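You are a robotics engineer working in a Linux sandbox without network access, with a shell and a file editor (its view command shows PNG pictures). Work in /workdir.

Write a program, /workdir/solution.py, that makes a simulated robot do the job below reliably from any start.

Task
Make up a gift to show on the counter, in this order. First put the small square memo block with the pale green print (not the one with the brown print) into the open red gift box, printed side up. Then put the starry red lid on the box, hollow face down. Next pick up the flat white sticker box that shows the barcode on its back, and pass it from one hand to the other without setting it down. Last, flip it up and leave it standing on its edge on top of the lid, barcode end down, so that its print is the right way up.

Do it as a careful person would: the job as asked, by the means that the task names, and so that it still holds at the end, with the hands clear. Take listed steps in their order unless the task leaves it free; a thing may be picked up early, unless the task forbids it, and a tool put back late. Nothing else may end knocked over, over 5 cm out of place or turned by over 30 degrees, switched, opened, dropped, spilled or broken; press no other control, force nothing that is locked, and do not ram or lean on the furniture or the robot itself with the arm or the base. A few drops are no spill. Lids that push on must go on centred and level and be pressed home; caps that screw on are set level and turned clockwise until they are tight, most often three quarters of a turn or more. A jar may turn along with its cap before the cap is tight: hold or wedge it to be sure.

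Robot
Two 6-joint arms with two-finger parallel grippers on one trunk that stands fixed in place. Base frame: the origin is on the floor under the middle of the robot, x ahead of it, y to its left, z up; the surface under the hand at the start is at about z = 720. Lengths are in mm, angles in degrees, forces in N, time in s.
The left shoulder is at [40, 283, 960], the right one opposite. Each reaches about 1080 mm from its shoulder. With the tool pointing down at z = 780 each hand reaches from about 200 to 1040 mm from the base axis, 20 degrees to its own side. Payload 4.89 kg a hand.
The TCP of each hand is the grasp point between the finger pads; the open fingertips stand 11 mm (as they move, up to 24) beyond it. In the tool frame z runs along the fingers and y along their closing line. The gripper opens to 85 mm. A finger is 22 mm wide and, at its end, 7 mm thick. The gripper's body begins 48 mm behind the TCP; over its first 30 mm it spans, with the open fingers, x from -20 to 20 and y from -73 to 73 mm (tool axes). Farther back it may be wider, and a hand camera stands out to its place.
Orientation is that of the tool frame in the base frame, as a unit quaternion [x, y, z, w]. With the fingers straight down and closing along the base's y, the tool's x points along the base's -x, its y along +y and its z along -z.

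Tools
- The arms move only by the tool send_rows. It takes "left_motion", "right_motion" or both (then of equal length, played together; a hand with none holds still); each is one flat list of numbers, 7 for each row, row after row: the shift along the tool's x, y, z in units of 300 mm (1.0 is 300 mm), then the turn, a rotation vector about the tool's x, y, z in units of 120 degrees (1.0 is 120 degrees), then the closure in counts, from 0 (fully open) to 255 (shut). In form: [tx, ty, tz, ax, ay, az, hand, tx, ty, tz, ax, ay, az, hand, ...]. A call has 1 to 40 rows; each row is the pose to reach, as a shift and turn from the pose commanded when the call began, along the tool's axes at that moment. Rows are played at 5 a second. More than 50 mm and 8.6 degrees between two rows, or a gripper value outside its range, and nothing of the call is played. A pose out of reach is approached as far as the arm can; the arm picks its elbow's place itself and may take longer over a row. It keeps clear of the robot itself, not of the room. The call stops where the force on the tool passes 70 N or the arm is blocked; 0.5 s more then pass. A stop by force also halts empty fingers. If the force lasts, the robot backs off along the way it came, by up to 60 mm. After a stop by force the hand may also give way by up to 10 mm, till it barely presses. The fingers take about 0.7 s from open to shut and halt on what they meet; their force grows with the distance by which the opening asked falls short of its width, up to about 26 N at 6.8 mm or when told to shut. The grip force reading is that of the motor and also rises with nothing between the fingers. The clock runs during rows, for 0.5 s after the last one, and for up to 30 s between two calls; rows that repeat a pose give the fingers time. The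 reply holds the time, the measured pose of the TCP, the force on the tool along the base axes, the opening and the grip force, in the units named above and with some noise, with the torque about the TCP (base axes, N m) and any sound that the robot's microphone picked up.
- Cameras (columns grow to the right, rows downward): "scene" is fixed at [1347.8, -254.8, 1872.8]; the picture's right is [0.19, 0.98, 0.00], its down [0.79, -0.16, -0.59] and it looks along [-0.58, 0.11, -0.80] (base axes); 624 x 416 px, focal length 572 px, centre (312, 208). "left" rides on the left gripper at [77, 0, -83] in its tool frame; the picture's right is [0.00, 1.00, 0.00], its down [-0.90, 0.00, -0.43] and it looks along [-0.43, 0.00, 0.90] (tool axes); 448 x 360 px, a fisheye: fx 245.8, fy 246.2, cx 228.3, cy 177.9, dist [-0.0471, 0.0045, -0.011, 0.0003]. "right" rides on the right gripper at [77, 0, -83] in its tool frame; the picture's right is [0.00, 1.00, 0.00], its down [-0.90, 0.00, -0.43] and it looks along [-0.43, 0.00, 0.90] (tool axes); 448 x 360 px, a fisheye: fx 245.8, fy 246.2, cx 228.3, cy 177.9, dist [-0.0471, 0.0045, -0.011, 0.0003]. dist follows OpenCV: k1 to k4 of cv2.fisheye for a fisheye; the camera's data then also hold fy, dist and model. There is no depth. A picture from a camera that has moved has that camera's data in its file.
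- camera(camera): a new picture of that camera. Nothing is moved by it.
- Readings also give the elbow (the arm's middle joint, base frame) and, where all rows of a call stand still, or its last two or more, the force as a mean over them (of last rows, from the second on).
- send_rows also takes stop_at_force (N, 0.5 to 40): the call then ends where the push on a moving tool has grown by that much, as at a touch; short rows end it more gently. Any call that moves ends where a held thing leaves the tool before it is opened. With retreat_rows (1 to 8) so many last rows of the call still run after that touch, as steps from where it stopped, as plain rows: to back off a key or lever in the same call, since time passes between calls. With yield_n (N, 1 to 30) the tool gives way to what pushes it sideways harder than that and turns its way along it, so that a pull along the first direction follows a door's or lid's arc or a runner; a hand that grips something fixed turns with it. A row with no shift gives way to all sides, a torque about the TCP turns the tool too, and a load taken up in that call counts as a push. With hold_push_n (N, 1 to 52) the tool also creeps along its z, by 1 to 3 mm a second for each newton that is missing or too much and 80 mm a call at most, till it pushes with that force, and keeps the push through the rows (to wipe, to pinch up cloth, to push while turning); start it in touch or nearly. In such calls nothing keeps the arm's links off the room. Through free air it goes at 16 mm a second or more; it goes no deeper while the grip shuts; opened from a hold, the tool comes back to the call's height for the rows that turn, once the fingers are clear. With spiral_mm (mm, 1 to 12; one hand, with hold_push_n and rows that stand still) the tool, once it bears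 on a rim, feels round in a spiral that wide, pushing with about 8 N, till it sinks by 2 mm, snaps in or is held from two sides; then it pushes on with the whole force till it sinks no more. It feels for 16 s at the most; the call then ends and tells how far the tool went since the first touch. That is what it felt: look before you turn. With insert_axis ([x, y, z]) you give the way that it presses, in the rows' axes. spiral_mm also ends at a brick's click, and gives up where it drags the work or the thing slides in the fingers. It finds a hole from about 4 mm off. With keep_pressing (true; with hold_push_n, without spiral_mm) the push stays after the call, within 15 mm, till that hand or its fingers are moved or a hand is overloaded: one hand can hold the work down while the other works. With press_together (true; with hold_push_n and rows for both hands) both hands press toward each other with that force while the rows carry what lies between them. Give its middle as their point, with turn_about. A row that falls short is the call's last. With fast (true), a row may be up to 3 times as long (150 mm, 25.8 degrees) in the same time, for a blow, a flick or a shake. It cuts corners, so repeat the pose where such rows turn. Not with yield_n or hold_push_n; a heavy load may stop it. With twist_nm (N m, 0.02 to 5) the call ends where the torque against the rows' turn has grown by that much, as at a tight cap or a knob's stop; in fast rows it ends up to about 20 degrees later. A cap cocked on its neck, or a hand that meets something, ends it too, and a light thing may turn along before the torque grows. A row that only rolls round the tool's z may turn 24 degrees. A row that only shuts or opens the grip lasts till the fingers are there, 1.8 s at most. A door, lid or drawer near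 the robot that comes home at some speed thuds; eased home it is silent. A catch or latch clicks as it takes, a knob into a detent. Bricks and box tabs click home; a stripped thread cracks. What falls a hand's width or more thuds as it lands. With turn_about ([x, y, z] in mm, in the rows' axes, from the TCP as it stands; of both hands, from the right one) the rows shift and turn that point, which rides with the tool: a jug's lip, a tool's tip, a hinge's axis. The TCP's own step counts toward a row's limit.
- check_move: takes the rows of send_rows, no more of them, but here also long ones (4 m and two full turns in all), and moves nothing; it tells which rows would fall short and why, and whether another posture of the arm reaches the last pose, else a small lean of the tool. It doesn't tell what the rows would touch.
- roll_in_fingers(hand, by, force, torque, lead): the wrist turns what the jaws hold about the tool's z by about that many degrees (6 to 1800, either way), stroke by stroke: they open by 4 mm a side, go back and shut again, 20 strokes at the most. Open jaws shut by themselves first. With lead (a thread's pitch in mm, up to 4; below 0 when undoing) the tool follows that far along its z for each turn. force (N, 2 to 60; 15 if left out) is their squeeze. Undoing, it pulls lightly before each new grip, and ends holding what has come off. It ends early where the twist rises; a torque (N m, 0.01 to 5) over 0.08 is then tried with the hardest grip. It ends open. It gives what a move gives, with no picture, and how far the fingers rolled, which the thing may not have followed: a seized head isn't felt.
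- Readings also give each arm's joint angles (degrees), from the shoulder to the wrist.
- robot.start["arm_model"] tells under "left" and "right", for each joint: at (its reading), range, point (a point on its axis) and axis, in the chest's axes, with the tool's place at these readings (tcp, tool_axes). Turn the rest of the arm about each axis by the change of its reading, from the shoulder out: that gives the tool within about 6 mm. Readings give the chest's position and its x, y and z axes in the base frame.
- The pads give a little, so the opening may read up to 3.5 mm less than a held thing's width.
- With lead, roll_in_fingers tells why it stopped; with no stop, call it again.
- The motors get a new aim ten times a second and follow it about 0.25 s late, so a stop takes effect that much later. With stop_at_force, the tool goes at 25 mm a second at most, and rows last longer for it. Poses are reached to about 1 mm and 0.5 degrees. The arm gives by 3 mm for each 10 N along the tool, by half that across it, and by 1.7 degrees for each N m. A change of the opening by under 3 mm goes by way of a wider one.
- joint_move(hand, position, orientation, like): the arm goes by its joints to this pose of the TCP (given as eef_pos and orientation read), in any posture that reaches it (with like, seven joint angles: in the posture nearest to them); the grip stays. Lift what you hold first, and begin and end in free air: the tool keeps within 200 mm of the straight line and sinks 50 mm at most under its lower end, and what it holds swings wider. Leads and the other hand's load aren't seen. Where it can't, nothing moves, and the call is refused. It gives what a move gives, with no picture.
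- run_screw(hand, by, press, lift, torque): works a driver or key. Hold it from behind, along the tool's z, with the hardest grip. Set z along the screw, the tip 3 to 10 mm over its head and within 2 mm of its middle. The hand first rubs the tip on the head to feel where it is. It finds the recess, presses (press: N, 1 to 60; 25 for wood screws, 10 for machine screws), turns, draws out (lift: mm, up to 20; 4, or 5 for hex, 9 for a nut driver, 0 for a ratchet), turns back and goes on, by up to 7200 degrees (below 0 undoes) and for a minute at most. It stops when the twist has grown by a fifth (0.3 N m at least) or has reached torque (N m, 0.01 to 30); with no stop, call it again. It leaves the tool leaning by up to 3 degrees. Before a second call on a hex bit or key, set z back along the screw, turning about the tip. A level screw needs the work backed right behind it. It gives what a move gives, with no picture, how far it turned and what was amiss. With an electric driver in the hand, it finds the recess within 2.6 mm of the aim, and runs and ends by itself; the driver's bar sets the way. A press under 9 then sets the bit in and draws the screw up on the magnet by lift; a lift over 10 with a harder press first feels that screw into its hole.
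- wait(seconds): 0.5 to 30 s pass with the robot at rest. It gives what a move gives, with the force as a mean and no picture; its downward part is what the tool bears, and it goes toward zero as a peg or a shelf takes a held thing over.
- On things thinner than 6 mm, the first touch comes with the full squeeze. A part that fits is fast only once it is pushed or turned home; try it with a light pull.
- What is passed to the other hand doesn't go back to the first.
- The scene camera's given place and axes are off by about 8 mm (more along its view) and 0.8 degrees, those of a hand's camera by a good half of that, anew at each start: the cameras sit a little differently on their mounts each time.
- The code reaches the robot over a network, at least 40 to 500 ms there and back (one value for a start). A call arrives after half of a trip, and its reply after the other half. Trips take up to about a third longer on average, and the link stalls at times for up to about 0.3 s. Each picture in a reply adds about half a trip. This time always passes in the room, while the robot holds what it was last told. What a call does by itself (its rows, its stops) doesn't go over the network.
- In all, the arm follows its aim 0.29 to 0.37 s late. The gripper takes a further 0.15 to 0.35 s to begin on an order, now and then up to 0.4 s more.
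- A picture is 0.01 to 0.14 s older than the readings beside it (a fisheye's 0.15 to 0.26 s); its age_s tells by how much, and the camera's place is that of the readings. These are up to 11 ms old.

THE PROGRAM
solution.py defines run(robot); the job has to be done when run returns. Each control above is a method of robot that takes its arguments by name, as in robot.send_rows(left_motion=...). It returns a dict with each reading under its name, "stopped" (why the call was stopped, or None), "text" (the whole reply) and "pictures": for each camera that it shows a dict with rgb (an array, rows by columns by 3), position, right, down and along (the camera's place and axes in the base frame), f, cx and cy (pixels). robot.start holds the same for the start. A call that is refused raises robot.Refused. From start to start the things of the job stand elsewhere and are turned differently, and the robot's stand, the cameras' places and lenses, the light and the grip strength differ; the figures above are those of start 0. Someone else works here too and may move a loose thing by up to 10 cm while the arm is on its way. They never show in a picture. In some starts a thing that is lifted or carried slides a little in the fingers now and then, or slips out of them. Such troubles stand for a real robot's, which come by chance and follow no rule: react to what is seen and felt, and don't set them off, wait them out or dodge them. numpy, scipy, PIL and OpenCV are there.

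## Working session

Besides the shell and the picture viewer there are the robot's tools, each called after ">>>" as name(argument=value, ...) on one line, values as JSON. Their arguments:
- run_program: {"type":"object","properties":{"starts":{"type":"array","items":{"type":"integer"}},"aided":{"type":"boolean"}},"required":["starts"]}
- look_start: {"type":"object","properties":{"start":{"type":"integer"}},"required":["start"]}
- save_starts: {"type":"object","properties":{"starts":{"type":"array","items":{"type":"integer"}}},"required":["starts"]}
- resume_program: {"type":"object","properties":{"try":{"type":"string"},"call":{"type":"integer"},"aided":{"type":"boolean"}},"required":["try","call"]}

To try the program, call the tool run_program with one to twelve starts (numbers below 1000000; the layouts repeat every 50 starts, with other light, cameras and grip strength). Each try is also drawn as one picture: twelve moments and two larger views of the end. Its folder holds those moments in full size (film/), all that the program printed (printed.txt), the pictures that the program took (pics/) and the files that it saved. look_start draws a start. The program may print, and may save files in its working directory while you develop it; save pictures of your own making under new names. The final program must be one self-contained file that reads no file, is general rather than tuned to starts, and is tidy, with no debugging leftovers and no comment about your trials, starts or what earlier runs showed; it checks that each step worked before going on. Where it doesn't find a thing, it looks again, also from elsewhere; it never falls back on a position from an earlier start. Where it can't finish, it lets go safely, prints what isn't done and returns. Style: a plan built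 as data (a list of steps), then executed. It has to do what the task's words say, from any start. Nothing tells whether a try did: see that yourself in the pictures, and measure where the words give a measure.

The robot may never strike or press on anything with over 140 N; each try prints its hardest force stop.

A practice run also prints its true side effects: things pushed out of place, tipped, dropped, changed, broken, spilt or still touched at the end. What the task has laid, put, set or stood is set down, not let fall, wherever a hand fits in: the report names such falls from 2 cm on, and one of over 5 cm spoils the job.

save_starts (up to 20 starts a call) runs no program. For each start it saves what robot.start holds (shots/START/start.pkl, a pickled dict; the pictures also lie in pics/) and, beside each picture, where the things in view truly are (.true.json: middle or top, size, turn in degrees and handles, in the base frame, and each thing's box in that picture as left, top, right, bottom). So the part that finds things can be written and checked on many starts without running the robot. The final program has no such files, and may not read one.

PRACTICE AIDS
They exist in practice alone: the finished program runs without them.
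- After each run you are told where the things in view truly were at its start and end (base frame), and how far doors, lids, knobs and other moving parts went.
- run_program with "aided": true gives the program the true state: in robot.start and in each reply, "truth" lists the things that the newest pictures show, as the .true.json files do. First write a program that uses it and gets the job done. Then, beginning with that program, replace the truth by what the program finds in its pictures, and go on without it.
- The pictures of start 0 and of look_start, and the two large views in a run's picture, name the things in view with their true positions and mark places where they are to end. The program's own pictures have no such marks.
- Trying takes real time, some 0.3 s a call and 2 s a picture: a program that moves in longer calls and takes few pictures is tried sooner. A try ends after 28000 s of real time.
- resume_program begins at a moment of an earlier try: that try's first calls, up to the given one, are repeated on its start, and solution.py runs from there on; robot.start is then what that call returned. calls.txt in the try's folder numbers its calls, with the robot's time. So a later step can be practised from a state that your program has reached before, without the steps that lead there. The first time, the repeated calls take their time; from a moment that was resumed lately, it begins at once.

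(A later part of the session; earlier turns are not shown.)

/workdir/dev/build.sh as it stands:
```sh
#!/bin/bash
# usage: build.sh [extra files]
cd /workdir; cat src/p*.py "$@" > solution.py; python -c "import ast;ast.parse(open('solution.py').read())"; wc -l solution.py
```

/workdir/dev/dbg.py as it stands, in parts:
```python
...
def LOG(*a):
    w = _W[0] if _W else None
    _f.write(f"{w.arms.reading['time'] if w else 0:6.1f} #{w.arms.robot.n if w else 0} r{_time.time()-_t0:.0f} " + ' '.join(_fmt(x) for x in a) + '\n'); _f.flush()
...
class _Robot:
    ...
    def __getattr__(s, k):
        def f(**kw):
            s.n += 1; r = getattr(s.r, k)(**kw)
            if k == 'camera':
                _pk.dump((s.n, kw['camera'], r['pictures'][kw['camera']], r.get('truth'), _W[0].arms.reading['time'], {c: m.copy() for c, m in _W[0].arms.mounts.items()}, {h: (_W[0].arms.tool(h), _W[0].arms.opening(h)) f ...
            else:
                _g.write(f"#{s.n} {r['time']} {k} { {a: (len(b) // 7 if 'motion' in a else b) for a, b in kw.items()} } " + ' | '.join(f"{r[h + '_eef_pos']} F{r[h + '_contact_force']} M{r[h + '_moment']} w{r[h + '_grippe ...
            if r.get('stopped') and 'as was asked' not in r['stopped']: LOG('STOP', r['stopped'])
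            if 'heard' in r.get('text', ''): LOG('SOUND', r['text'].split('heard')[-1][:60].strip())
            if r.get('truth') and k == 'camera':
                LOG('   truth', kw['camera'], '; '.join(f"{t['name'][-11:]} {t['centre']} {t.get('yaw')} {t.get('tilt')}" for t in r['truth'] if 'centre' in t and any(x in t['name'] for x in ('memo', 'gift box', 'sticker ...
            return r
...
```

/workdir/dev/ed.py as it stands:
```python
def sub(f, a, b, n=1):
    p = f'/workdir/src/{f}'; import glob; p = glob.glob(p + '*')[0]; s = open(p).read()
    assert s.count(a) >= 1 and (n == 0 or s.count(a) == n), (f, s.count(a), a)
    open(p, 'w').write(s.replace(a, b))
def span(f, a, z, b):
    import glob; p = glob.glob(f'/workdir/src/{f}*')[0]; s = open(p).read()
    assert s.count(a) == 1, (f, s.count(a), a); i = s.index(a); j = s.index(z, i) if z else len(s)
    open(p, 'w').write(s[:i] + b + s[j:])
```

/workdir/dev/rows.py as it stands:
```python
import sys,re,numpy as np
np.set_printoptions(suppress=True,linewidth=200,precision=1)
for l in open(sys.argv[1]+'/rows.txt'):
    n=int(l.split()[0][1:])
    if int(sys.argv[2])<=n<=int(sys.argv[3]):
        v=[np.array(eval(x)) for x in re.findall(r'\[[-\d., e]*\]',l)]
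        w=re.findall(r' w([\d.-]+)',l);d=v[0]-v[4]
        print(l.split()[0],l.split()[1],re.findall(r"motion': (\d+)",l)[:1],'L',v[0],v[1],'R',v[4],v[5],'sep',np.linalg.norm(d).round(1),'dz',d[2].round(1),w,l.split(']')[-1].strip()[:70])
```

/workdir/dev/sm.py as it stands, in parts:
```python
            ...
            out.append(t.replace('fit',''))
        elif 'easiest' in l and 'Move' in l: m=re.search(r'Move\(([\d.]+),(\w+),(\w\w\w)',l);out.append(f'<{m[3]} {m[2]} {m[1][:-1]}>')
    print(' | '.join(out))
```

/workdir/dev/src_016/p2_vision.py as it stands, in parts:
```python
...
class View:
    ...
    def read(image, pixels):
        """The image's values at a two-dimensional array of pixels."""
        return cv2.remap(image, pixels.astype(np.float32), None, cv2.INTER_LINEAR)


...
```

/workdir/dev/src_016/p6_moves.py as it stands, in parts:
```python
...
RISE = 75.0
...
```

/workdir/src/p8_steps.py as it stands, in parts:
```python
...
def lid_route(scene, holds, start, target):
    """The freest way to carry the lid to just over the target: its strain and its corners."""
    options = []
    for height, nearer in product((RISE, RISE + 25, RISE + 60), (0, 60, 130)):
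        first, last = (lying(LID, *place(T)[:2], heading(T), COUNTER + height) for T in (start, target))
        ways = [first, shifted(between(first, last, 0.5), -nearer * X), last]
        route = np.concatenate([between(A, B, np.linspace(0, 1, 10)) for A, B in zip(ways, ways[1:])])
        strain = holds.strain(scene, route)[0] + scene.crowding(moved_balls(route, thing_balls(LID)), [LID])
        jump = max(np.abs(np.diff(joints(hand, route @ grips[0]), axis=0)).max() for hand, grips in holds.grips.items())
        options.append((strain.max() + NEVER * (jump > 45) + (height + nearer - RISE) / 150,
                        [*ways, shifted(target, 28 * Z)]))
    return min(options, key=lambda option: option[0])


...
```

```bash
cd /workdir && export OMP_NUM_THREADS=1 OPENBLAS_NUM_THREADS=1 && python - <<'E'
exec(open('/workdir/dev/ed.py').read())
sub('p8',"product((RISE, RISE + 25, RISE + 60), (0, 60, 130))","product((RISE + 10, RISE + 30, RISE + 60), (0, 60, 130))")
s=open('dev/dbg.py').read()
s=s.replace("""            if k == 'camera':
                _pk""","""            if k == 'check_move':
                if 'fall short' in r['text']: LOG('!! check', r['text'][:200])
                return r
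            if k == 'camera':
                _pk""")
open('dev/dbg.py','w').write(s)
s=open('dev/sm.py').read()
s=s.replace("        elif 'easiest' in l","        elif ' route ' in l and float(p[5])>1.5: out.append(f'{n} route {p[4][0]} {p[5]}')\n        elif 'easiest' in l")
open('dev/sm.py','w').write(s)
E
dev/build.sh dev/dbg.py; rm -rf dev/src_019; cp -r src dev/src_019
```

```text
2198 solution.py
```

>>> run_program(starts=[11,13,16,19,20,21,22,24], aided=true)

```text
start 11: the program ran to its end; ended at 801 s after 422 calls; force stops 0; side effects: winter box on the floor; winter box was dropped, not set down; winter sticker box was let fall 72 cm into its place; picture: runs/019_start11/film.png
truly, at the start (base frame, mm): memo block middle [814.0, -154.0, 731.0], turned -38.0 degrees; red gift box top [669.0, -97.0, 721.0], turned -64.0 degrees; gift box lid middle [650.0, -420.0, 730.0], turned -90.0 degrees; red gift box middle [669.0, -97.0, 750.0], turned -64.0 degrees; winter sticker box middle [591.0, 180.0, 729.0], turned -90.0 degrees; parcel middle [860.0, -420.0, 755.0], turned -93.0 degrees; shopping basket right handle middle [681.0, 453.0, 954.0], turned to 90.0 degrees (shut 90.0, open -12.0); marker pen middle [832.0, -575.0, 729.0], turned -15.0 degrees; sponge middle [805.0, 320.0, 736.0]; pen pot middle [950.0, -578.0, 769.0], turned -90.0 degrees; spray bottle middle [915.0, 325.0, 855.0], turned 0.0 degrees; empty tape core middle [1020.0, -450.0, 730.0], turned -90.0 degrees; memo block middle [1028.0, -280.0, 731.0], turned -86.0 degrees
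truly, at the end (base frame, mm): gift box lid middle [669.0, -94.0, 772.0], turned -64.0 degrees; red gift box middle [669.0, -97.0, 750.0], turned -64.0 degrees; winter sticker box middle [300.0, 314.0, 9.0], turned -83.0 degrees; shopping basket right handle middle [681.0, 453.0, 954.0], turned to 90.0 degrees (shut 90.0, open -12.0); shopping basket middle [680.0, 615.0, 835.0], turned -90.0 degrees; shopping basket left handle middle [681.0, 777.0, 954.0], turned to 90.0 degrees (shut 90.0, open -12.0); sponge middle [805.0, 320.0, 736.0]
truly, parts that move: shopping basket right handle turns from 90 (shut) to -12 (open) degrees: 90 at the start, 90 to 90 on the way, 90 at the end; spray bottle trigger turns from 0 (shut) to 20 (open) degrees: -0 at the start, -0 to -0 on the way, -0 at the end; shopping basket left handle turns from 90 (shut) to -12 (open) degrees: 90 at the start, 90 to 90 on the way, 90 at the end; sealer arm turns from -18 (shut) to 0 (open) degrees: -18 at the start, -18 to -18 on the way, -18 at the end; embossing lever turns from -30 (shut) to 0 (open) degrees: -30 at the start, -30 to -30 on the way, -30 at the end
put the lid on the gift box: a hand met something on its way
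pick up the sticker box: a hand met something on its way
pick up the sticker box: no free way for the right hand
pick up the sticker box: no free way for the right hand
pick up the sticker box: the sticker box is not where it was
pick up the sticker box: the sticker box is not found
pick up the sticker box: the sticker box is not found
pick up the sticker box: the sticker box is not found
pick up the sticker box: no free way for the right hand
pick up the sticker box: no free way for the right hand
take the hands away: no free way for the right hand
take the hands away: no free way for the right hand
take the hands away: no free way for the right hand
take the hands away: no free way for the right hand
Not done: pick up the sticker box; pass the sticker box to the other hand; stand the sticker box on the lid

start 13: the program ran to its end; ended at 598 s after 264 calls; force stops 0; side effects: none; picture: runs/019_start13/film.png
truly, at the start (base frame, mm): memo block middle [961.0, -5.0, 731.0], turned -47.0 degrees; red gift box top [789.0, 90.0, 721.0], turned -94.0 degrees; gift box lid middle [841.0, -170.0, 730.0], turned 106.0 degrees; red gift box middle [789.0, 90.0, 750.0], turned -94.0 degrees; winter sticker box middle [641.0, 180.0, 729.0], turned -90.0 degrees; shopping basket right handle middle [731.0, 453.0, 954.0], turned to 90.0 degrees (shut 90.0, open -12.0); spray bottle trigger middle [928.0, 325.0, 945.0], turned to -0.0 degrees (shut 0.0, open 20.0); shopping basket middle [730.0, 615.0, 835.0], turned -90.0 degrees; sponge middle [855.0, 320.0, 736.0]; spray bottle middle [965.0, 325.0, 855.0], turned 0.0 degrees; parcel middle [910.0, -420.0, 755.0], turned -93.0 degrees; shopping basket left handle middle [731.0, 777.0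, 954.0], turned to 90.0 degrees (shut 90.0, open -12.0)
truly, at the end (base frame, mm): gift box lid middle [813.0, 63.0, 772.0], turned 106.0 degrees; red gift box middle [814.0, 63.0, 750.0], turned -74.0 degrees; winter sticker box middle [815.0, 65.0, 856.0], turned -74.0 degrees; shopping basket right handle middle [731.0, 453.0, 954.0], turned to 90.0 degrees (shut 90.0, open -12.0); shopping basket middle [730.0, 615.0, 835.0], turned -90.0 degrees
truly, parts that move: shopping basket right handle turns from 90 (shut) to -12 (open) degrees: 90 at the start, 90 to 90 on the way, 90 at the end; spray bottle trigger turns from 0 (shut) to 20 (open) degrees: -0 at the start, -0 to -0 on the way, -0 at the end; shopping basket left handle turns from 90 (shut) to -12 (open) degrees: 90 at the start, 90 to 90 on the way, 90 at the end; sealer arm turns from -18 (shut) to 0 (open) degrees: -18 at the start, -18 to -18 on the way, -18 at the end
pick up the sticker box: no free way for the right hand
The gift is made up.

start 16: the program ran to its end; ended at 552 s after 243 calls; force stops 0; side effects: none; picture: runs/019_start16/film.png
truly, at the start (base frame, mm): memo block middle [874.0, -83.0, 731.0], turned 37.0 degrees; red gift box top [696.0, 10.0, 721.0], turned -88.0 degrees; gift box lid middle [606.0, -468.0, 730.0], turned 55.0 degrees; red gift box middle [696.0, 10.0, 750.0], turned -88.0 degrees; winter sticker box middle [591.0, 180.0, 729.0], turned -90.0 degrees; shopping basket right handle middle [681.0, 453.0, 954.0], turned to 90.0 degrees (shut 90.0, open -12.0); spray bottle trigger middle [878.0, 325.0, 945.0], turned to -0.0 degrees (shut 0.0, open 20.0); sponge middle [805.0, 320.0, 736.0]; spray bottle middle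 [915.0, 325.0, 855.0], turned 0.0 degrees; parcel middle [860.0, -420.0, 755.0], turned -93.0 degrees; shopping basket middle [680.0, 615.0, 835.0], turned -90.0 degrees; marker pen middle [832.0, -575.0, 729.0], turned -15.0 degrees; gift card middle [1015.0, 300.0, 720.0], turned -90.0 degrees; stamp card middle [1015.0, 205.0, 720.0], turned -90.0 degrees; pen pot middle [950.0, -578.0, 769.0], turned -90.0 degrees
truly, at the end (base frame, mm): gift box lid middle [695.0, 10.0, 772.0], turned 93.0 degrees; red gift box middle [696.0, 10.0, 750.0], turned -88.0 degrees; winter sticker box middle [699.0, 10.0, 856.0], turned 91.0 degrees; shopping basket right handle middle [681.0, 453.0, 954.0], turned to 90.0 degrees (shut 90.0, open -12.0); shopping basket middle [680.0, 615.0, 835.0], turned -90.0 degrees; shopping basket left handle middle [681.0, 777.0, 954.0], turned to 90.0 degrees (shut 90.0, open -12.0)
truly, parts that move: shopping basket right handle turns from 90 (shut) to -12 (open) degrees: 90 at the start, 90 to 90 on the way, 90 at the end; spray bottle trigger turns from 0 (shut) to 20 (open) degrees: -0 at the start, -0 to -0 on the way, -0 at the end; shopping basket left handle turns from 90 (shut) to -12 (open) degrees: 90 at the start, 90 to 90 on the way, 90 at the end
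pass the sticker box to the other hand: no free way for the left hand
pass the sticker box to the other hand: no free way for the left hand
The gift is made up.

start 19: the program ran to its end; ended at 525 s after 222 calls; force stops 0; side effects: none; picture: runs/019_start19/film.png
truly, at the start (base frame, mm): memo block middle [755.0, -92.0, 731.0], turned -85.0 degrees; red gift box top [832.0, 63.0, 721.0], turned -31.0 degrees; gift box lid middle [676.0, -404.0, 730.0], turned 106.0 degrees; red gift box middle [832.0, 63.0, 750.0], turned -31.0 degrees; winter sticker box middle [591.0, 180.0, 729.0], turned -90.0 degrees; spray bottle trigger middle [878.0, 325.0, 945.0], turned to -0.0 degrees (shut 0.0, open 20.0); shopping basket right handle middle [681.0, 453.0, 954.0], turned to 90.0 degrees (shut 90.0, open -12.0); sponge middle [805.0, 320.0, 736.0]; spray bottle middle [915.0, 325.0, 855.0], turned 0.0 degrees; parcel middle [860.0, -420.0, 755.0], turned -93.0 degrees; stamp card middle [1015.0, 205.0, 720.0], turned -90.0 degrees; gift card middle [1015.0, 300.0, 720.0], turned -90.0 degrees; marker pen middle [832.0, -575.0, 729.0], turned -15.0 degrees; rubber stamp middle [1050.0, 115.0, 752.0], turned -75.0 degrees; shopping basket middle [680.0, 615.0, 835.0], turned -90.0 degrees
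truly, at the end (base frame, mm): red gift box top [832.0, 63.0, 721.0], turned -30.0 degrees; gift box lid middle [830.0, 63.0, 772.0], turned 150.0 degrees; red gift box middle [832.0, 63.0, 750.0], turned -30.0 degrees; winter sticker box middle [831.0, 64.0, 856.0], turned -30.0 degrees; shopping basket right handle middle [681.0, 453.0, 954.0], turned to 90.0 degrees (shut 90.0, open -12.0); shopping basket middle [680.0, 615.0, 835.0], turned -90.0 degrees; shopping basket left handle middle [681.0, 777.0, 954.0], turned to 90.0 degrees (shut 90.0, open -12.0)
truly, parts that move: spray bottle trigger turns from 0 (shut) to 20 (open) degrees: -0 at the start, -0 to -0 on the way, -0 at the end; shopping basket right handle turns from 90 (shut) to -12 (open) degrees: 90 at the start, 90 to 90 on the way, 90 at the end; shopping basket left handle turns from 90 (shut) to -12 (open) degrees: 90 at the start, 90 to 90 on the way, 90 at the end; embossing lever turns from -30 (shut) to 0 (open) degrees: -30 at the start, -30 to -30 on the way, -30 at the end; sealer arm turns from -18 (shut) to 0 (open) degrees: -18 at the start, -18 to -18 on the way, -18 at the end
press the lid home: the right hand fell short
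The gift is made up.

start 20: the program ran to its end; ended at 534 s after 241 calls; force stops 0; side effects: none; picture: runs/019_start20/film.png
truly, at the start (base frame, mm): memo block middle [945.0, -31.0, 731.0], turned 164.0 degrees; red gift box top [861.0, 125.0, 721.0], turned 131.0 degrees; gift box lid middle [722.0, -269.0, 730.0], turned -55.0 degrees; red gift box middle [861.0, 125.0, 750.0], turned 131.0 degrees; winter sticker box middle [641.0, 230.0, 729.0], turned -90.0 degrees; shopping basket right handle middle [731.0, 503.0, 954.0], turned to 90.0 degrees (shut 90.0, open -12.0); spray bottle trigger middle [928.0, 375.0, 945.0], turned to -0.0 degrees (shut 0.0, open 20.0); sponge middle [855.0, 370.0, 736.0]; spray bottle middle [965.0, 375.0, 855.0], turned 0.0 degrees; parcel middle [910.0, -370.0, 755.0], turned -93.0 degrees; shopping basket middle [730.0, 665.0, 835.0], turned -90.0 degrees
truly, at the end (base frame, mm): red gift box top [833.0, 99.0, 721.0], turned 151.0 degrees; gift box lid middle [832.0, 99.0, 772.0], turned -29.0 degrees; red gift box middle [833.0, 99.0, 750.0], turned 151.0 degrees; winter sticker box middle [835.0, 104.0, 856.0], turned -29.0 degrees; shopping basket right handle middle [731.0, 503.0, 954.0], turned to 90.0 degrees (shut 90.0, open -12.0); shopping basket middle [730.0, 665.0, 835.0], turned -90.0 degrees
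truly, parts that move: shopping basket right handle turns from 90 (shut) to -12 (open) degrees: 90 at the start, 90 to 90 on the way, 90 at the end; spray bottle trigger turns from 0 (shut) to 20 (open) degrees: -0 at the start, -0 to -0 on the way, -0 at the end; shopping basket left handle turns from 90 (shut) to -12 (open) degrees: 90 at the start, 90 to 90 on the way, 90 at the end; sealer time dial turns from -60 (shut) to 60 (open) degrees: -60 at the start, -60 to -60 on the way, -60 at the end; sealer arm turns from -18 (shut) to 0 (open) degrees: -18 at the start, -18 to -18 on the way, -18 at the end
pass the sticker box to the other hand: the left hand fell short
The gift is made up.

start 21: the program ran to its end; ended at 665 s after 286 calls; force stops 0; side effects: none; picture: runs/019_start21/film.png
truly, at the start (base frame, mm): memo block middle [922.0, -42.0, 731.0], turned 46.0 degrees; red gift box top [804.0, 153.0, 721.0], turned 0.0 degrees; gift box lid middle [707.0, -352.0, 730.0], turned 47.0 degrees; red gift box middle [804.0, 153.0, 750.0], turned 0.0 degrees; winter sticker box middle [641.0, 230.0, 729.0], turned -90.0 degrees; shopping basket right handle middle [731.0, 503.0, 954.0], turned to 90.0 degrees (shut 90.0, open -12.0); spray bottle trigger middle [928.0, 375.0, 945.0], turned to -0.0 degrees (shut 0.0, open 20.0); sponge middle [855.0, 370.0, 736.0]; spray bottle middle [965.0, 375.0, 855.0], turned 0.0 degrees; shopping basket middle [730.0, 665.0, 835.0], turned -90.0 degrees
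truly, at the end (base frame, mm): gift box lid middle [802.0, 118.0, 772.0], turned 20.0 degrees; red gift box middle [803.0, 117.0, 750.0], turned 20.0 degrees; winter sticker box middle [803.0, 118.0, 856.0], turned 20.0 degrees; shopping basket right handle middle [731.0, 503.0, 954.0], turned to 90.0 degrees (shut 90.0, open -12.0); shopping basket middle [730.0, 665.0, 835.0], turned -90.0 degrees
truly, parts that move: shopping basket right handle turns from 90 (shut) to -12 (open) degrees: 90 at the start, 90 to 90 on the way, 90 at the end; spray bottle trigger turns from 0 (shut) to 20 (open) degrees: -0 at the start, -0 to -0 on the way, -0 at the end; shopping basket left handle turns from 90 (shut) to -12 (open) degrees: 90 at the start, 90 to 90 on the way, 90 at the end; sealer arm turns from -18 (shut) to 0 (open) degrees: -18 at the start, -18 to -18 on the way, -18 at the end; sealer time dial turns from -60 (shut) to 60 (open) degrees: -60 at the start, -60 to -60 on the way, -60 at the end
put the memo block into the gift box: a hand met something on its way
pass the sticker box to the other hand: no free way for the left hand
The gift is made up.

start 22: the program ran to its end; ended at 420 s after 305 calls; force stops 0; side effects: none; picture: runs/019_start22/film.png
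truly, at the start (base frame, mm): memo block middle [833.0, 108.0, 731.0], turned 64.0 degrees; red gift box top [668.0, -65.0, 721.0], turned -1.0 degrees; gift box lid middle [692.0, -423.0, 730.0], turned 137.0 degrees; red gift box middle [668.0, -65.0, 750.0], turned -1.0 degrees; winter sticker box middle [641.0, 230.0, 729.0], turned -90.0 degrees; shopping basket right handle middle [731.0, 503.0, 954.0], turned to 90.0 degrees (shut 90.0, open -12.0); spray bottle trigger middle [928.0, 375.0, 945.0], turned to -0.0 degrees (shut 0.0, open 20.0); sponge middle [855.0, 370.0, 736.0]; spray bottle middle [965.0, 375.0, 855.0], turned 0.0 degrees; parcel middle [910.0, -370.0, 755.0], turned -93.0 degrees; shopping basket middle [730.0, 665.0, 835.0], turned -90.0 degrees
truly, at the end (base frame, mm): gift box lid middle [670.0, -64.0, 772.0], turned 179.0 degrees; red gift box middle [671.0, -65.0, 750.0], turned -1.0 degrees; winter sticker box middle [671.0, -63.0, 856.0], turned 180.0 degrees; parcel middle [910.0, -370.0, 755.0], turned -93.0 degrees
truly, parts that move: shopping basket right handle turns from 90 (shut) to -12 (open) degrees: 90 at the start, 90 to 90 on the way, 90 at the end; spray bottle trigger turns from 0 (shut) to 20 (open) degrees: -0 at the start, -0 to -0 on the way, -0 at the end; shopping basket left handle turns from 90 (shut) to -12 (open) degrees: 90 at the start, 90 to 90 on the way, 90 at the end; embossing lever turns from -30 (shut) to 0 (open) degrees: -30 at the start, -30 to -30 on the way, -30 at the end
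stand the sticker box on the lid: no free way for the left hand
stand the sticker box on the lid: no free way for the left hand
stand the sticker box on the lid: no free way for the left hand
stand the sticker box on the lid: no free way for the left hand
stand the sticker box on the lid: no free way for the left hand
stand the sticker box on the lid: no free way for the left hand
stand the sticker box on the lid: no free way for the left hand
stand the sticker box on the lid: no free way for the left hand
stand the sticker box on the lid: no free way for the left hand
stand the sticker box on the lid: no free way for the left hand
take the hands away: no free way for the left hand
take the hands away: no free way for the left hand
take the hands away: no free way for the left hand
take the hands away: no free way for the left hand
Not done: stand the sticker box on the lid

start 24: the program ran to its end; ended at 148 s after 150 calls; force stops 0; side effects: memo block was let fall 3 cm into its place; picture: runs/019_start24/film.png
truly, at the start (base frame, mm): memo block middle [901.0, -171.0, 731.0], turned 58.0 degrees; red gift box top [783.0, 38.0, 721.0], turned 144.0 degrees; gift box lid middle [619.0, -192.0, 730.0], turned -26.0 degrees; red gift box middle [783.0, 38.0, 750.0], turned 144.0 degrees; winter sticker box middle [591.0, 180.0, 729.0], turned -90.0 degrees; shopping basket right handle middle [681.0, 453.0, 954.0], turned to 90.0 degrees (shut 90.0, open -12.0); spray bottle trigger middle [878.0, 325.0, 945.0], turned to -0.0 degrees (shut 0.0, open 20.0); sponge middle [805.0, 320.0, 736.0]; spray bottle middle [915.0, 325.0, 855.0], turned 0.0 degrees; shopping basket middle [680.0, 615.0, 835.0], turned -90.0 degrees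; parcel middle [860.0, -420.0, 755.0], turned -93.0 degrees; gift card middle [1015.0, 300.0, 720.0], turned -90.0 degrees; stamp card middle [1015.0, 205.0, 720.0], turned -90.0 degrees
truly, at the end (base frame, mm): memo block middle [904.0, -168.0, 731.0], turned 61.0 degrees; red gift box top [783.0, 38.0, 721.0], turned 144.0 degrees; gift box lid middle [619.0, -192.0, 730.0], turned -26.0 degrees; red gift box middle [783.0, 38.0, 750.0], turned 144.0 degrees; winter sticker box middle [591.0, 180.0, 729.0], turned -90.0 degrees; parcel middle [860.0, -420.0, 755.0], turned -93.0 degrees; two-unit coin middle [1032.0, -170.0, 725.0], turned -60.0 degrees; coin dish middle [1032.0, -150.0, 727.0], turned -90.0 degrees; two-unit coin middle [1032.0, -125.0, 725.0], turned -90.0 degrees; memo block middle [1028.0, -280.0, 731.0], turned -86.0 degrees
truly, parts that move: shopping basket right handle turns from 90 (shut) to -12 (open) degrees: 90 at the start, 90 to 90 on the way, 90 at the end; spray bottle trigger turns from 0 (shut) to 20 (open) degrees: -0 at the start, -0 to -0 on the way, -0 at the end; shopping basket left handle turns from 90 (shut) to -12 (open) degrees: 90 at the start, 90 to 90 on the way, 90 at the end; sealer arm turns from -18 (shut) to 0 (open) degrees: -18 at the start, -18 to -18 on the way, -18 at the end; sealer time dial turns from -60 (shut) to 60 (open) degrees: -60 at the start, -60 to -60 on the way, -60 at the end
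put the memo block into the gift box: stopped in row 8 (right hand): the held thing left the tool; the commanded pose is now the measured one
put the memo block into the gift box: no free way for the left hand
put the memo block into the gift box: no free way for the left hand
put the memo block into the gift box: no free way for the left hand
put the memo block into the gift box: no free way for the left hand
put the memo block into the gift box: no free way for the left hand
put the memo block into the gift box: no free way for the left hand
put the memo block into the gift box: no free way for the left hand
put the memo block into the gift box: no free way for the left hand
put the memo block into the gift box: no free way for the left hand
put the memo block into the gift box: no free way for the left hand
put the memo block into the gift box: no free way for the left hand
put the memo block into the gift box: no free way for the left hand
put the memo block into the gift box: no free way for the left hand
take the hands away: no free way for the left hand
take the hands away: no free way for the left hand
take the hands away: no free way for the left hand
take the hands away: no free way for the left hand
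Not done: put the memo block into the gift box; put the lid on the gift box; press the lid home; pick up the sticker box; pass the sticker box to the other hand; stand the sticker box on the lid
```

```bash
cd /workdir && export OMP_NUM_THREADS=1 OPENBLAS_NUM_THREADS=1 && grep -h "!! check" runs/019_start*/log.txt | cut -c1-260 | awk '{$1="";$3="";print}' | sort | uniq -c | sort -rn | head -40; for s in 11 13 16 19 20 21 22 24; do echo $s $(grep -c "!! check" runs/019_start$s/log.txt) $(grep -c " route " runs/019_start$s/log.txt); done
```

```text
      1  #99  !! check left hand would fall short: row 27 (row 27: joint 6 at its end (1 is at the shoulder); short by 6.0 mm and 215.0 degrees; another posture of the arm reaches the last pose)
      1  #98  !! check left hand would fall short: row 27 (row 27: joint 6 at its end (1 is at the shoulder); short by 8.0 mm and 215.0 degrees; another posture of the arm reaches the last pose)
      1  #97  !! check left hand would fall short: row 27 (row 27: joint 6 at its end (1 is at the shoulder); short by 8.0 mm and 215.0 degrees; another posture of the arm reaches the last pose)
      1  #96  !! check left hand would fall short: row 26 (row 26: joint 6 at its end (1 is at the shoulder); short by 13.0 mm and 215.0 degrees; another posture of the arm reaches the last pose)
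      1  #95  !! check left hand would fall short: row 26 (row 26: joint 6 at its end (1 is at the shoulder); short by 14.0 mm and 215.0 degrees; another posture of the arm reaches the last pose)
      1  #94  !! check left hand would fall short: row 27 (row 27: joint 6 at its end (1 is at the shoulder); short by 6.0 mm and 215.0 degrees; another posture of the arm reaches the last pose)
      1  #93  !! check left hand would fall short: row 27 (row 27: joint 6 at its end (1 is at the shoulder); short by 6.0 mm and 215.0 degrees; another posture of the arm reaches the last pose)
      1  #92  !! check left hand would fall short: row 27 (row 27: joint 6 at its end (1 is at the shoulder); short by 8.0 mm and 215.0 degrees; another posture of the arm reaches the last pose)
      1  #91  !! check left hand would fall short: row 27 (row 27: joint 6 at its end (1 is at the shoulder); short by 8.0 mm and 215.0 degrees; another posture of the arm reaches the last pose)
      1  #90  !! check left hand would fall short: row 26 (row 26: joint 6 at its end (1 is at the shoulder); short by 13.0 mm and 215.0 degrees; another posture of the arm reaches the last pose)
      1  #89  !! check left hand would fall short: row 26 (row 26: joint 6 at its end (1 is at the shoulder); short by 14.0 mm and 215.0 degrees; another posture of the arm reaches the last pose)
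      1  #88  !! check left hand would fall short: row 27 (row 27: joint 6 at its end (1 is at the shoulder); short by 6.0 mm and 215.0 degrees; another posture of the arm reaches the last pose)
      1  #87  !! check left hand would fall short: row 27 (row 27: joint 6 at its end (1 is at the shoulder); short by 6.0 mm and 215.0 degrees; another posture of the arm reaches the last pose)
      1  #86  !! check left hand would fall short: row 27 (row 27: joint 6 at its end (1 is at the shoulder); short by 8.0 mm and 215.0 degrees; another posture of the arm reaches the last pose)
      1  #85  !! check left hand would fall short: row 27 (row 27: joint 6 at its end (1 is at the shoulder); short by 8.0 mm and 215.0 degrees; another posture of the arm reaches the last pose)
      1  #84  !! check left hand would fall short: row 26 (row 26: joint 6 at its end (1 is at the shoulder); short by 13.0 mm and 215.0 degrees; another posture of the arm reaches the last pose)
      1  #83  !! check left hand would fall short: row 26 (row 26: joint 6 at its end (1 is at the shoulder); short by 14.0 mm and 215.0 degrees; another posture of the arm reaches the last pose)
      1  #82  !! check left hand would fall short: row 27 (row 27: joint 6 at its end (1 is at the shoulder); short by 6.0 mm and 215.0 degrees; another posture of the arm reaches the last pose)
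      1  #81  !! check left hand would fall short: row 27 (row 27: joint 6 at its end (1 is at the shoulder); short by 6.0 mm and 215.0 degrees; another posture of the arm reaches the last pose)
      1  #80  !! check left hand would fall short: row 27 (row 27: joint 6 at its end (1 is at the shoulder); short by 8.0 mm and 215.0 degrees; another posture of the arm reaches the last pose)
      1  #79  !! check left hand would fall short: row 27 (row 27: joint 6 at its end (1 is at the shoulder); short by 8.0 mm and 215.0 degrees; another posture of the arm reaches the last pose)
      1  #78  !! check left hand would fall short: row 26 (row 26: joint 6 at its end (1 is at the shoulder); short by 13.0 mm and 215.0 degrees; another posture of the arm reaches the last pose)
      1  #77  !! check left hand would fall short: row 26 (row 26: joint 6 at its end (1 is at the shoulder); short by 14.0 mm and 215.0 degrees; another posture of the arm reaches the last pose)
      1  #76  !! check left hand would fall short: row 27 (row 27: joint 6 at its end (1 is at the shoulder); short by 8.0 mm and 215.0 degrees; another posture of the arm reaches the last pose)
      1  #75  !! check left hand would fall short: row 27 (row 27: joint 6 at its end (1 is at the shoulder); short by 8.0 mm and 215.0 degrees; another posture of the arm reaches the last pose)
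      1  #74  !! check left hand would fall short: row 27 (row 27: joint 6 at its end (1 is at the shoulder); short by 6.0 mm and 215.0 degrees; another posture of the arm reaches the last pose)
      1  #73  !! check left hand would fall short: row 27 (row 27: joint 6 at its end (1 is at the shoulder); short by 6.0 mm and 215.0 degrees; another posture of the arm reaches the last pose)
      1  #72  !! check left hand would fall short: row 26 (row 26: joint 6 at its end (1 is at the shoulder); short by 13.0 mm and 215.0 degrees; another posture of the arm reaches the last pose)
      1  #71  !! check left hand would fall short: row 26 (row 26: joint 6 at its end (1 is at the shoulder); short by 14.0 mm and 215.0 degrees; another posture of the arm reaches the last pose)
      1  #70  !! check left hand would fall short: row 27 (row 27: joint 6 at its end (1 is at the shoulder); short by 8.0 mm and 215.0 degrees; another posture of the arm reaches the last pose)
      1  #69  !! check left hand would fall short: row 27 (row 27: joint 6 at its end (1 is at the shoulder); short by 8.0 mm and 215.0 degrees; another posture of the arm reaches the last pose)
      1  #68  !! check left hand would fall short: row 27 (row 27: joint 6 at its end (1 is at the shoulder); short by 6.0 mm and 215.0 degrees; another posture of the arm reaches the last pose)
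      1  #67  !! check left hand would fall short: row 27 (row 27: joint 6 at its end (1 is at the shoulder); short by 6.0 mm and 215.0 degrees; another posture of the arm reaches the last pose)
      1  #66  !! check left hand would fall short: row 26 (row 26: joint 6 at its end (1 is at the shoulder); short by 13.0 mm and 215.0 degrees; another posture of the arm reaches the last pose)
      1  #65  !! check left hand would fall short: row 26 (row 26: joint 6 at its end (1 is at the shoulder); short by 14.0 mm and 215.0 degrees; another posture of the arm reaches the last pose)
      1  #64  !! check left hand would fall short: row 27 (row 27: joint 6 at its end (1 is at the shoulder); short by 8.0 mm and 215.0 degrees; another posture of the arm reaches the last pose)
      1  #63  !! check left hand would fall short: row 27 (row 27: joint 6 at its end (1 is at the shoulder); short by 8.0 mm and 215.0 degrees; another posture of the arm reaches the last pose)
      1  #62  !! check left hand would fall short: row 27 (row 27: joint 6 at its end (1 is at the shoulder); short by 6.0 mm and 215.0 degrees; another posture of the arm reaches the last pose)
      1  #61  !! check left hand would fall short: row 27 (row 27: joint 6 at its end (1 is at the shoulder); short by 6.0 mm and 215.0 degrees; another posture of the arm reaches the last pose)
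      1  #60  !! check left hand would fall short: row 29 (row 29: joint 6 at its end (1 is at the shoulder); short by 5.0 mm and 215.0 degrees; another posture of the arm reaches the last pose)
11 48 97
13 6 40
16 12 42
19 0 25
20 0 33
21 6 43
22 84 112
24 102 105
```

```bash
cd /workdir && grep -v "truth\|!! check" runs/019_start11/log.txt | sed -n '/pick up the sticker/,$p' | cut -c1-260 | head -50
```

```text
 367.1 #187 r740 ===== pick up the sticker box {sticker box:[[590.4, 180.1, 729.0] h0.1 z[0.0, 0.0, 1.0]],closed box:[[667.3, -93.2, 751.0] h115.8 z[0.0, 0.0, 1.0]]}
 367.1 #187 r740 find_lost  -> None
 367.1 #187 r742 easiest take the sticker box -> Move(4.35,slide,sticker box,{'right': ('[[0.0, 0.0, 28.0] h-60.0 z[0.0, 0.0, -1.0]]', 60.0)},[[531.0, 300.1, 729.0] h0.1 z[0.0, 0.0, 1.0]])
 367.1 #187 r743 route left 0.00 18
 374.5 #189 r754 travel  left [[420.0, 470.0, 1080.0] h180.0 z[0.0, 0.0, -1.0]] 85.00 -> None
 374.5 #189 r755 route right 0.00 22
 380.4 #191 r763 travel  right [[590.4, 180.1, 867.0] h-59.9 z[0.0, 0.0, -1.0]] 60.00 -> None
 381.5 #194 r769 locate  sticker box [right] -> True [[589.8, 180.8, 729.0] h0.1 z[0.0, 0.0, 1.0]]
 381.5 #194 r769 glance  sticker box [right] -> True
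 388.6 #197 r781 touch_down  right [[589.8, 180.8, 757.0] h-59.9 z[0.0, 0.0, -1.0]] 8 -> None
 389.7 #199 r785 confirm  sticker box [right] -> None
 401.6 #205 r809 locate  sticker box [right] -> True [[529.4, 302.9, 729.0] h-0.7 z[0.0, 0.0, 1.0]]
 401.6 #205 r809 glance  sticker box [right] -> True
 401.6 #205 r809 slide  Move(4.35,slide,sticker box,{'right': ('[[0.0, 0.0, 28.0] h-60.0 z[0.0, 0.0, -1.0]]', 60.0)},[[531.0, 300.1, 729.0] h0.1 z[0.0, 0.0, 1.0]]) -> None
 401.6 #205 r809 find_lost  -> None
 401.6 #205 r811 easiest take the sticker box -> Move(0.99,pinch,sticker box,{'right': ('[[-42.0, -53.5, 0.0] h-45.0 z[0.71, 0.71, 0.0]]', 44.0)},[[529.4, 302.9, 729.0] h-0.7 z[0.0, 0.0, 1.0]])
 401.6 #205 r813 route right 0.13 19
 411.2 #207 r825 travel  right [[440.2, 204.5, 729.0] h-45.7 z[0.72, 0.7, 0.0]] 44.00 -> None
 411.2 #207 r826 route left 0.00 11
 415.2 #209 r833 travel  left [[570.6, 268.3, 963.8] h140.0 z[-0.13, 0.11, -0.98]] 85.00 -> None
 416.3 #212 r838 locate  sticker box [left] -> True [[531.4, 301.7, 729.0] h-0.8 z[0.0, 0.0, 1.0]]
 416.3 #212 r838 glance  sticker box [left] -> True
 416.3 #212 r838 route left 0.00 11
 420.5 #214 r843 travel  left [[420.0, 470.0, 1080.0] h180.0 z[0.0, 0.0, -1.0]] 85.00 -> None
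 427.9 #217 r853 !! feel_way  {right:[[488.7, 248.8, 729.0] h-45.8 z[0.72, 0.7, 0.0]]} -> a hand met something on its way
 431.7 #219 r859 recover  -> None
 431.7 #219 r859 find_lost  -> None
 431.7 #219 r861 easiest take the sticker box -> Move(1.22,pinch,sticker box,{'right': ('[[-59.0, -42.0, 0.0] h135.0 z[0.71, 0.71, 0.0]]', 44.0)},[[531.4, 301.7, 729.0] h-0.8 z[0.0, 0.0, 1.0]])
 431.7 #219 r864 route right 1.77 48
 431.7 #220 r870 route right 2.61 141
 431.7 #221 r871 route right 2.61 142
 431.7 #222 r871 route right 2.61 150
 431.7 #223 r872 route right 2.61 145
 431.7 #224 r873 route right 2.61 88
 431.7 #225 r874 !! travel  right [[425.2, 215.3, 729.0] h134.2 z[0.72, 0.7, 0.0]] 44.00 -> no free way for the right hand
 441.1 #227 r879 recover  -> None
 441.1 #227 r879 find_lost  -> None
 441.1 #227 r882 easiest take the sticker box -> Move(4.22,pinch,sticker box,{'right': ('[[-59.0, -42.0, 0.0] h135.0 z[0.71, 0.71, 0.0]]', 44.0)},[[531.4, 301.7, 729.0] h-0.8 z[0.0, 0.0, 1.0]])
 441.1 #227 r884 route right 0.33 34
 441.1 #228 r890 route right 0.90 36
 441.1 #229 r891 route right 0.90 38
 441.1 #230 r891 route right 0.90 34
 441.1 #231 r892 route right 0.90 41
 441.1 #232 r893 route right 0.90 38
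 441.1 #233 r893 !! travel  right [[425.2, 215.3, 729.0] h134.2 z[0.72, 0.7, 0.0]] 44.00 -> no free way for the right hand
 450.2 #235 r897 recover  -> None
 450.2 #235 r897 find_lost  -> None
 450.2 #235 r900 easiest take the sticker box -> Move(4.34,pinch,sticker box,{'right': ('[[-59.0, 42.0, 0.0] h-45.0 z[0.71, 0.71, 0.0]]', 44.0)},[[531.4, 301.7, 729.0] h-0.8 z[0.0, 0.0, 1.0]])
 450.2 #235 r904 route right 1.27 21
 462.2 #237 r916 travel  right [[426.4, 299.3, 729.0] h-45.8 z[0.72, 0.7, 0.0]] 44.00 -> None
```

```bash
cd /workdir && grep -v "truth\|!! check\| route " runs/019_start11/log.txt | sed -n '/ 462.2 #237/,$p' | cut -c1-230 | head -14; grep "truth" runs/019_start11/log.txt | sed -n '/#21[01] /,$p' | cut -c1-200 | grep -o "^.\{28\}\|sticker box [^;]*" | paste - - | head -12; python dev/rows.py runs/019_start11 214 219; python dev/rows.py runs/019_start11 235 245; echo; grep -h "!! check" runs/019_start*/log.txt | sed 's/.*(row [0-9]*: //; s/short by [0-9.]* mm and/short/' | cut -c1-90 | sort | uniq -c | sort -rn | head -20
```

```text
 462.2 #237 r916 travel  right [[426.4, 299.3, 729.0] h-45.8 z[0.72, 0.7, 0.0]] 44.00 -> None
 466.1 #239 r923 travel  left [[572.7, 267.1, 963.8] h140.0 z[-0.13, 0.11, -0.98]] 85.00 -> None
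 467.2 #242 r928 locate  sticker box [left] -> False [[531.4, 301.7, 729.0] h-0.8 z[0.0, 0.0, 1.0]]
 467.2 #242 r929 locate  sticker box [left,scene] -> False [[531.4, 301.7, 729.0] h-0.8 z[0.0, 0.0, 1.0]]
 467.2 #242 r930 locate  sticker box [left,scene] -> False [[531.4, 301.7, 729.0] h-0.8 z[0.0, 0.0, 1.0]]
 467.2 #242 r930 !! glance  sticker box [left] -> the sticker box is not where it was
 476.9 #246 r942 recover  -> None
 480.3 #248 r948 travel  left [[420.0, 470.0, 1080.0] h180.0 z[0.0, 0.0, -1.0]] 85.00 -> None
 491.5 #250 r969 travel  right [[420.0, -470.0, 1080.0] h180.0 z[0.0, 0.0, -1.0]] 85.00 -> None
 495.1 #252 r975 travel  left [[584.2, 301.7, 1013.8] h180.0 z[-0.17, 0.0, -0.98]] 85.00 -> None
 500.1 #256 r985 travel  left [[420.0, 470.0, 1080.0] h180.0 z[0.0, 0.0, -1.0]] 85.00 -> None
 507.0 #258 r996 travel  right [[478.7, 301.7, 1013.8] h-0.0 z[0.17, -0.0, -0.98]] 85.00 -> None
 515.1 #262 r1012 travel  right [[420.0, -470.0, 1080.0] h180.0 z[0.0, 0.0, -1.0]] 85.00 -> None
 516.2 #264 r1015 locate  sticker box [left,right,scene] -> False [[531.4, 301.7, 729.0] h-0.8 z[0.0, 0.0, 1.0]]
 416.3 #211 r836    truth le	sticker box [531.0, 302.0, 729.0] -91.0 90
 416.3 #212 r838    truth sc	sticker box [531.0, 302.0, 729.0] -91.0 90
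 467.2 #241 r926    truth le	sticker box [300.0, 314.0, 9.0] -83.0 90
 467.2 #242 r927    truth sc	sticker box [300.0, 314.0, 9.0] -83.0 90
 496.4 #254 r979    truth le	sticker box [300.0, 314.0, 9.0] -83.0 90
 508.1 #260 r1000    truth r	sticker box [300.0, 314.0, 9.0] -83.0 90
 516.2 #264 r1015    truth s	sticker box [300.0, 314.0, 9.0] -83.0 90
 523.1 #268 r1027    truth l	sticker box [300.0, 314.0, 9.0] -83.0 90
 523.1 #269 r1029    truth r	sticker box [300.0, 314.0, 9.0] -83.0 90
 527.6 #272 r1038    truth l	sticker box [300.0, 314.0, 9.0] -83.0 90
 527.6 #273 r1040    truth r	sticker box [300.0, 314.0, 9.0] -83.0 90
 531.9 #276 r1046    truth l	sticker box [300.0, 314.0, 9.0] -83.0 90
#214 420.5 ['11'] L [ 421.   467.4 1081.2] [ 0.4 -0.6  0.3] R [437.3 205.4 730.4] [ 0.2  0.7 -0.3] sep 438.1 dz 350.8 ['85.1', '44.3'] 
#215 422.1 ['4'] L [ 421.2  467.2 1081.2] [-0.1 -0.8 -0.4] R [449.6 209.3 728. ] [0.4 0.4 0.1] sep 438.3 dz 353.2 ['85.1', '44.3'] 
#216 425.8 ['14'] L [ 421.2  467.2 1081.2] [-0.5  0.1 -0.7] R [486.6 248.8 729. ] [-1.8  2.3  0.6] sep 419.5 dz 352.2 ['85.1', '44.3'] stopped in row 14 (right hand): the force on the tool changed by as mu
#217 427.9 ['6'] L [ 421.2  467.2 1081.2] [-0.3  0.4 -0.2] R [449.  208.3 727.1] [-0.9  0.   0.3] sep 439.5 dz 354.1 ['85.1', '44.3'] 
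#218 429.3 ['1'] L [ 421.2  467.2 1081.2] [ 1.1 -0.1 -0.5] R [449.  208.3 727.2] [-0.1 -0.1  0.6] sep 439.5 dz 354.0 ['85.1', '64.5'] 
#219 431.7 ['8'] L [ 421.2  467.2 1081.2] [0.4 0.1 0. ] R [449.6 207.1 797.2] [-0.4  0.3 -0.8] sep 386.2 dz 284.0 ['85.1', '64.5'] 
#235 450.2 ['8'] L [ 421.2  467.2 1081.2] [ 0.6  0.1 -0.2] R [449.1 208.6 937.2] [-0.2  0.  -1.5] sep 297.3 dz 144.0 ['85.1', '84.6'] 
#237 462.2 ['21'] L [ 421.2  467.2 1081.2] [0.  0.7 0.6] R [428.3 298.5 730.2] [ 0.  -0.3  0.4] sep 389.5 dz 351.0 ['85.1', '44.4'] 
#239 466.1 ['11'] L [571.9 266.4 963.1] [-0.2  0.8 -0.5] R [428.3 298.6 730.2] [-0.2  0.2  0.2] sep 275.5 dz 232.9 ['85.1', '44.4'] 
#240 467.2 [] L [571.9 266.5 963.2] [-0.3  0.2  0.7] R [428.3 298.5 730.1] [0.2 0.9 0.5] sep 275.6 dz 233.1 ['85.1', '44.4'] 
#243 470.7 ['1'] L [571.9 266.5 963.1] [ 0.2 -1.1 -0.2] R [428.3 298.5 730.1] [0.1 0.  0.6] sep 275.6 dz 233.0 ['85.1', '44.4'] 
#244 473.1 ['8'] L [ 581.8  259.6 1032. ] [ 0.3 -1.2  0. ] R [428.3 298.5 730.1] [-0.6  0.1 -0.4] sep 340.9 dz 301.9 ['85.1', '44.4'] 
#245 474.5 ['1'] L [ 581.6  259.5 1032. ] [0.  0.2 0.2] R [428.3 298.5 730.1] [-0.5  0.7 -0.6] sep 340.8 dz 301.9 ['85.1', '64.3'] 

    114 joint 6 at its end (1 is at the shoulder); short 215.0 degrees; another posture of the arm
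     50 joint 6 at its end (1 is at the shoulder); short 211.0 degrees; another posture of the arm
     34 joint 6 at its end (1 is at the shoulder); short 210.0 degrees; another posture of the arm
     18 joint 6 at its end (1 is at the shoulder); short 214.0 degrees; another posture of the arm
      6 joint 6 at its end (1 is at the shoulder); short 95.0 degrees; another posture of the arm 
      6 joint 6 at its end (1 is at the shoulder); short 94.0 degrees; another posture of the arm 
      6 joint 6 at its end (1 is at the shoulder); short 213.0 degrees; another posture of the arm
      4 joint 3 at its end (1 is at the shoulder); short 273.0 degrees; another posture of the arm
      2 joint 6 at its end (1 is at the shoulder); short 108.0 degrees; another posture of the arm
      2 joint 6 at its end (1 is at the shoulder); short 106.0 degrees; another posture of the arm
      2 joint 3 at its end (1 is at the shoulder); short 283.0 degrees; another posture of the arm
      1 joint 6 at its end (1 is at the shoulder); short 93.0 degrees; another posture of the arm 
      1 joint 6 at its end (1 is at the shoulder); short 93.0 degrees; another posture of the 
      1 joint 6 at its end (1 is at the shoulder); short 92.0 degrees; another posture of the arm 
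      1 joint 6 at its end (1 is at the shoulder); short 91.0 degrees; another posture of the arm 
      1 joint 6 at its end (1 is at the shoulder); short 90.0 degrees; another posture of the arm 
      1 joint 6 at its end (1 is at the shoulder); short 85.0 degrees; another posture of the arm 
      1 joint 6 at its end (1 is at the shoulder); short 173.0 degrees; another postu
      1 joint 6 at its end (1 is at the shoulder); short 168.0 degrees; another p
      1 joint 6 at its end (1 is at the shoulder); short 162.0 degrees; another posture of the arm
```

```bash
cd /workdir && grep -B3 -A3 "fell short" runs/019_start19/log.txt runs/019_start20/log.txt | grep -v truth | cut -c1-300
```

```text
runs/019_start19/log.txt- 288.6 #128 r619 find_lost  -> None
runs/019_start19/log.txt- 288.6 #128 r619 easiest press the lid -> Move(0.19,press,closed box,{'left': ('[[-5.5, 1.5, 52.2] h165.0 z[-0.25, 0.07, -0.97]]', 60.0)},[[828.9, 64.8, 751.0] h149.5 z[0.0, 0.0, 1.0]])
runs/019_start19/log.txt- 288.6 #128 r620 route right 0.00 22
runs/019_start19/log.txt: 297.2 #130 r632 !! travel  right [[420.0, -470.0, 1080.0] h180.0 z[0.0, 0.0, -1.0]] 85.00 -> the right hand fell short
runs/019_start19/log.txt- 301.1 #132 r638 recover  -> None
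runs/019_start19/log.txt- 301.1 #132 r638 find_lost  -> None
runs/019_start19/log.txt- 301.1 #132 r638 easiest press the lid -> Move(0.21,press,closed box,{'left': ('[[-4.9, 2.9, 52.2] h150.0 z[-0.22, 0.13, -0.97]]', 60.0)},[[828.9, 64.8, 751.0] h149.5 z[0.0, 0.0, 1.0]])
--
runs/019_start20/log.txt- 419.1 #192 r861 route right 0.00 21
runs/019_start20/log.txt- 432.0 #194 r885 travel  right [[727.7, -56.3, 930.2] h-75.2 z[0.97, 0.26, 0.0]] -> None
runs/019_start20/log.txt- 432.0 #194 r885 route left 0.00 24
runs/019_start20/log.txt: 438.4 #196 r900 !! travel  left [[676.6, -95.8, 1133.8] h20.0 z[0.47, 0.17, -0.87]] 85.00 -> the left hand fell short
runs/019_start20/log.txt- 438.4 #196 r900 recover  -> None
runs/019_start20/log.txt- 438.4 #196 r900 find_lost  -> None
runs/019_start20/log.txt- 438.4 #196 r901 route left 0.00 24
```

```bash
cd /workdir && grep -h "^#12[6-9] \|^#13[0-4] " runs/019_start19/rows.txt | cut -c1-420; echo; grep -h "^#19[2-9] \|^#200 " runs/019_start20/rows.txt | cut -c1-420; sed -n '128,133p' runs/019_start19/calls.txt | cut -c1-300
```

```text
#130 297.2 send_rows {'right_motion': 22} [744.7, 114.0, 852.4] F[0.2, -0.6, 0.0] M[0.02, -0.01, 0.03] w85.4 g0.0 q[12.0, 37.7, 0.0, 90.4, 144.8, 84.5, 162.6] | [417.5, -468.7, 1086.3] F[0.2, -0.3, -0.7] M[-0.01, 0.0, 0.0] w85.1 g0.1 q[-29.3, -21.4, 0.0, 115.4, 94.0, 90.3, -29.4] 
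#131 298.4 send_rows {'left_motion': 1} [744.7, 114.1, 852.4] F[0.4, 0.5, -0.7] M[-0.03, 0.01, -0.01] w85.4 g0.0 q[12.0, 37.7, 0.0, 90.4, 144.8, 84.5, 162.6] | [417.8, -468.6, 1086.3] F[-0.3, 0.1, -0.2] M[0.03, -0.03, -0.01] w85.1 g0.1 q[-29.2, -21.3, 0.0, 115.3, 93.9, 90.4, -29.3] 
#132 301.1 send_rows {'left_motion': 8} [727.9, 125.6, 918.5] F[0.2, -0.1, 0.7] M[-0.02, -0.01, -0.03] w85.4 g0.0 q[11.3, 30.3, 0.0, 91.5, 138.4, 84.3, 161.9] | [417.9, -468.6, 1086.3] F[1.0, 0.2, -0.9] M[0.04, -0.02, 0.01] w85.1 g0.1 q[-29.2, -21.3, 0.0, 115.3, 93.9, 90.4, -29.3] 
#134 305.0 send_rows {'left_motion': 9} [816.7, 82.9, 909.0] F[0.0, 0.1, 0.4] M[0.02, 0.01, 0.04] w60.2 g0.1 q[11.4, 45.1, 0.0, 64.9, 119.9, 78.9, 132.0] | [417.7, -468.7, 1086.3] F[-0.5, -0.3, -0.8] M[0.01, -0.01, -0.02] w85.1 g0.0 q[-29.2, -21.3, 0.0, 115.3, 93.9, 90.4, -29.3] 

#192 419.1 send_rows {'right_motion': 8} [421.1, 467.5, 1079.6] F[0.5, -0.1, 0.2] M[-0.02, 0.01, -0.02] w85.3 g0.0 q[-29.0, -20.9, 0.0, 116.1, 95.1, 90.1, -29.4] | [522.0, 229.8, 779.9] F[-0.1, 0.0, -0.4] M[-0.01, 0.03, 0.03] w17.3 g16.4 q[45.6, 77.8, 0.0, 82.9, 250.5, 92.4, -90.0] 
#194 432.0 send_rows {'right_motion': 21} [421.1, 467.6, 1079.6] F[0.2, 0.3, 0.3] M[-0.01, 0.02, 0.04] w85.3 g0.1 q[-29.0, -20.9, 0.0, 116.1, 95.1, 90.1, -29.4] | [727.3, -57.2, 931.9] F[-0.8, 0.5, -1.3] M[-0.01, 0.03, 0.0] w17.3 g16.2 q[20.1, 56.9, 0.0, 99.9, 246.8, 95.4, -89.9] 
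#196 438.4 send_rows {'left_motion': 24} [677.0, -89.3, 1134.2] F[0.0, -0.2, 0.2] M[0.04, 0.0, 0.01] w85.3 g0.2 q[37.3, 35.5, 0.0, 53.5, 106.3, 115.0, -126.2] | [727.1, -57.5, 931.9] F[-1.1, 0.7, -0.6] M[0.01, 0.07, 0.0] w17.3 g15.7 q[20.1, 56.9, 0.0, 100.0, 246.8, 95.4, -89.9] 
#198 445.4 send_rows {'left_motion': 24} [421.5, 468.1, 1079.8] F[0.5, -0.5, -0.2] M[-0.01, 0.0, -0.03] w85.3 g0.0 q[-29.1, -20.9, 0.0, 116.1, 95.4, 90.1, -29.0] | [727.2, -57.2, 931.9] F[-0.1, -0.3, -0.8] M[0.0, 0.04, 0.0] w17.3 g16.1 q[20.1, 56.9, 0.0, 99.9, 246.8, 95.4, -89.9] 
#200 457.0 send_rows {'right_motion': 12} [421.7, 468.0, 1079.8] F[0.3, 0.8, -0.1] M[0.0, -0.01, -0.01] w85.3 g0.0 q[-29.0, -20.9, 0.0, 116.1, 95.4, 90.1, -29.0] | [752.4, 44.8, 927.6] F[-0.4, 0.0, -0.9] M[-0.06, 0.01, 0.0] w17.3 g16.2 q[11.7, 64.1, 0.0, 80.1, 234.3, 41.6, -90.0] 
128 290.3 s camera
129 291.8 s check_move
130 297.2 s send_rows
131 298.4 s send_rows
132 301.1 s send_rows
133 302.1 s check_move
```

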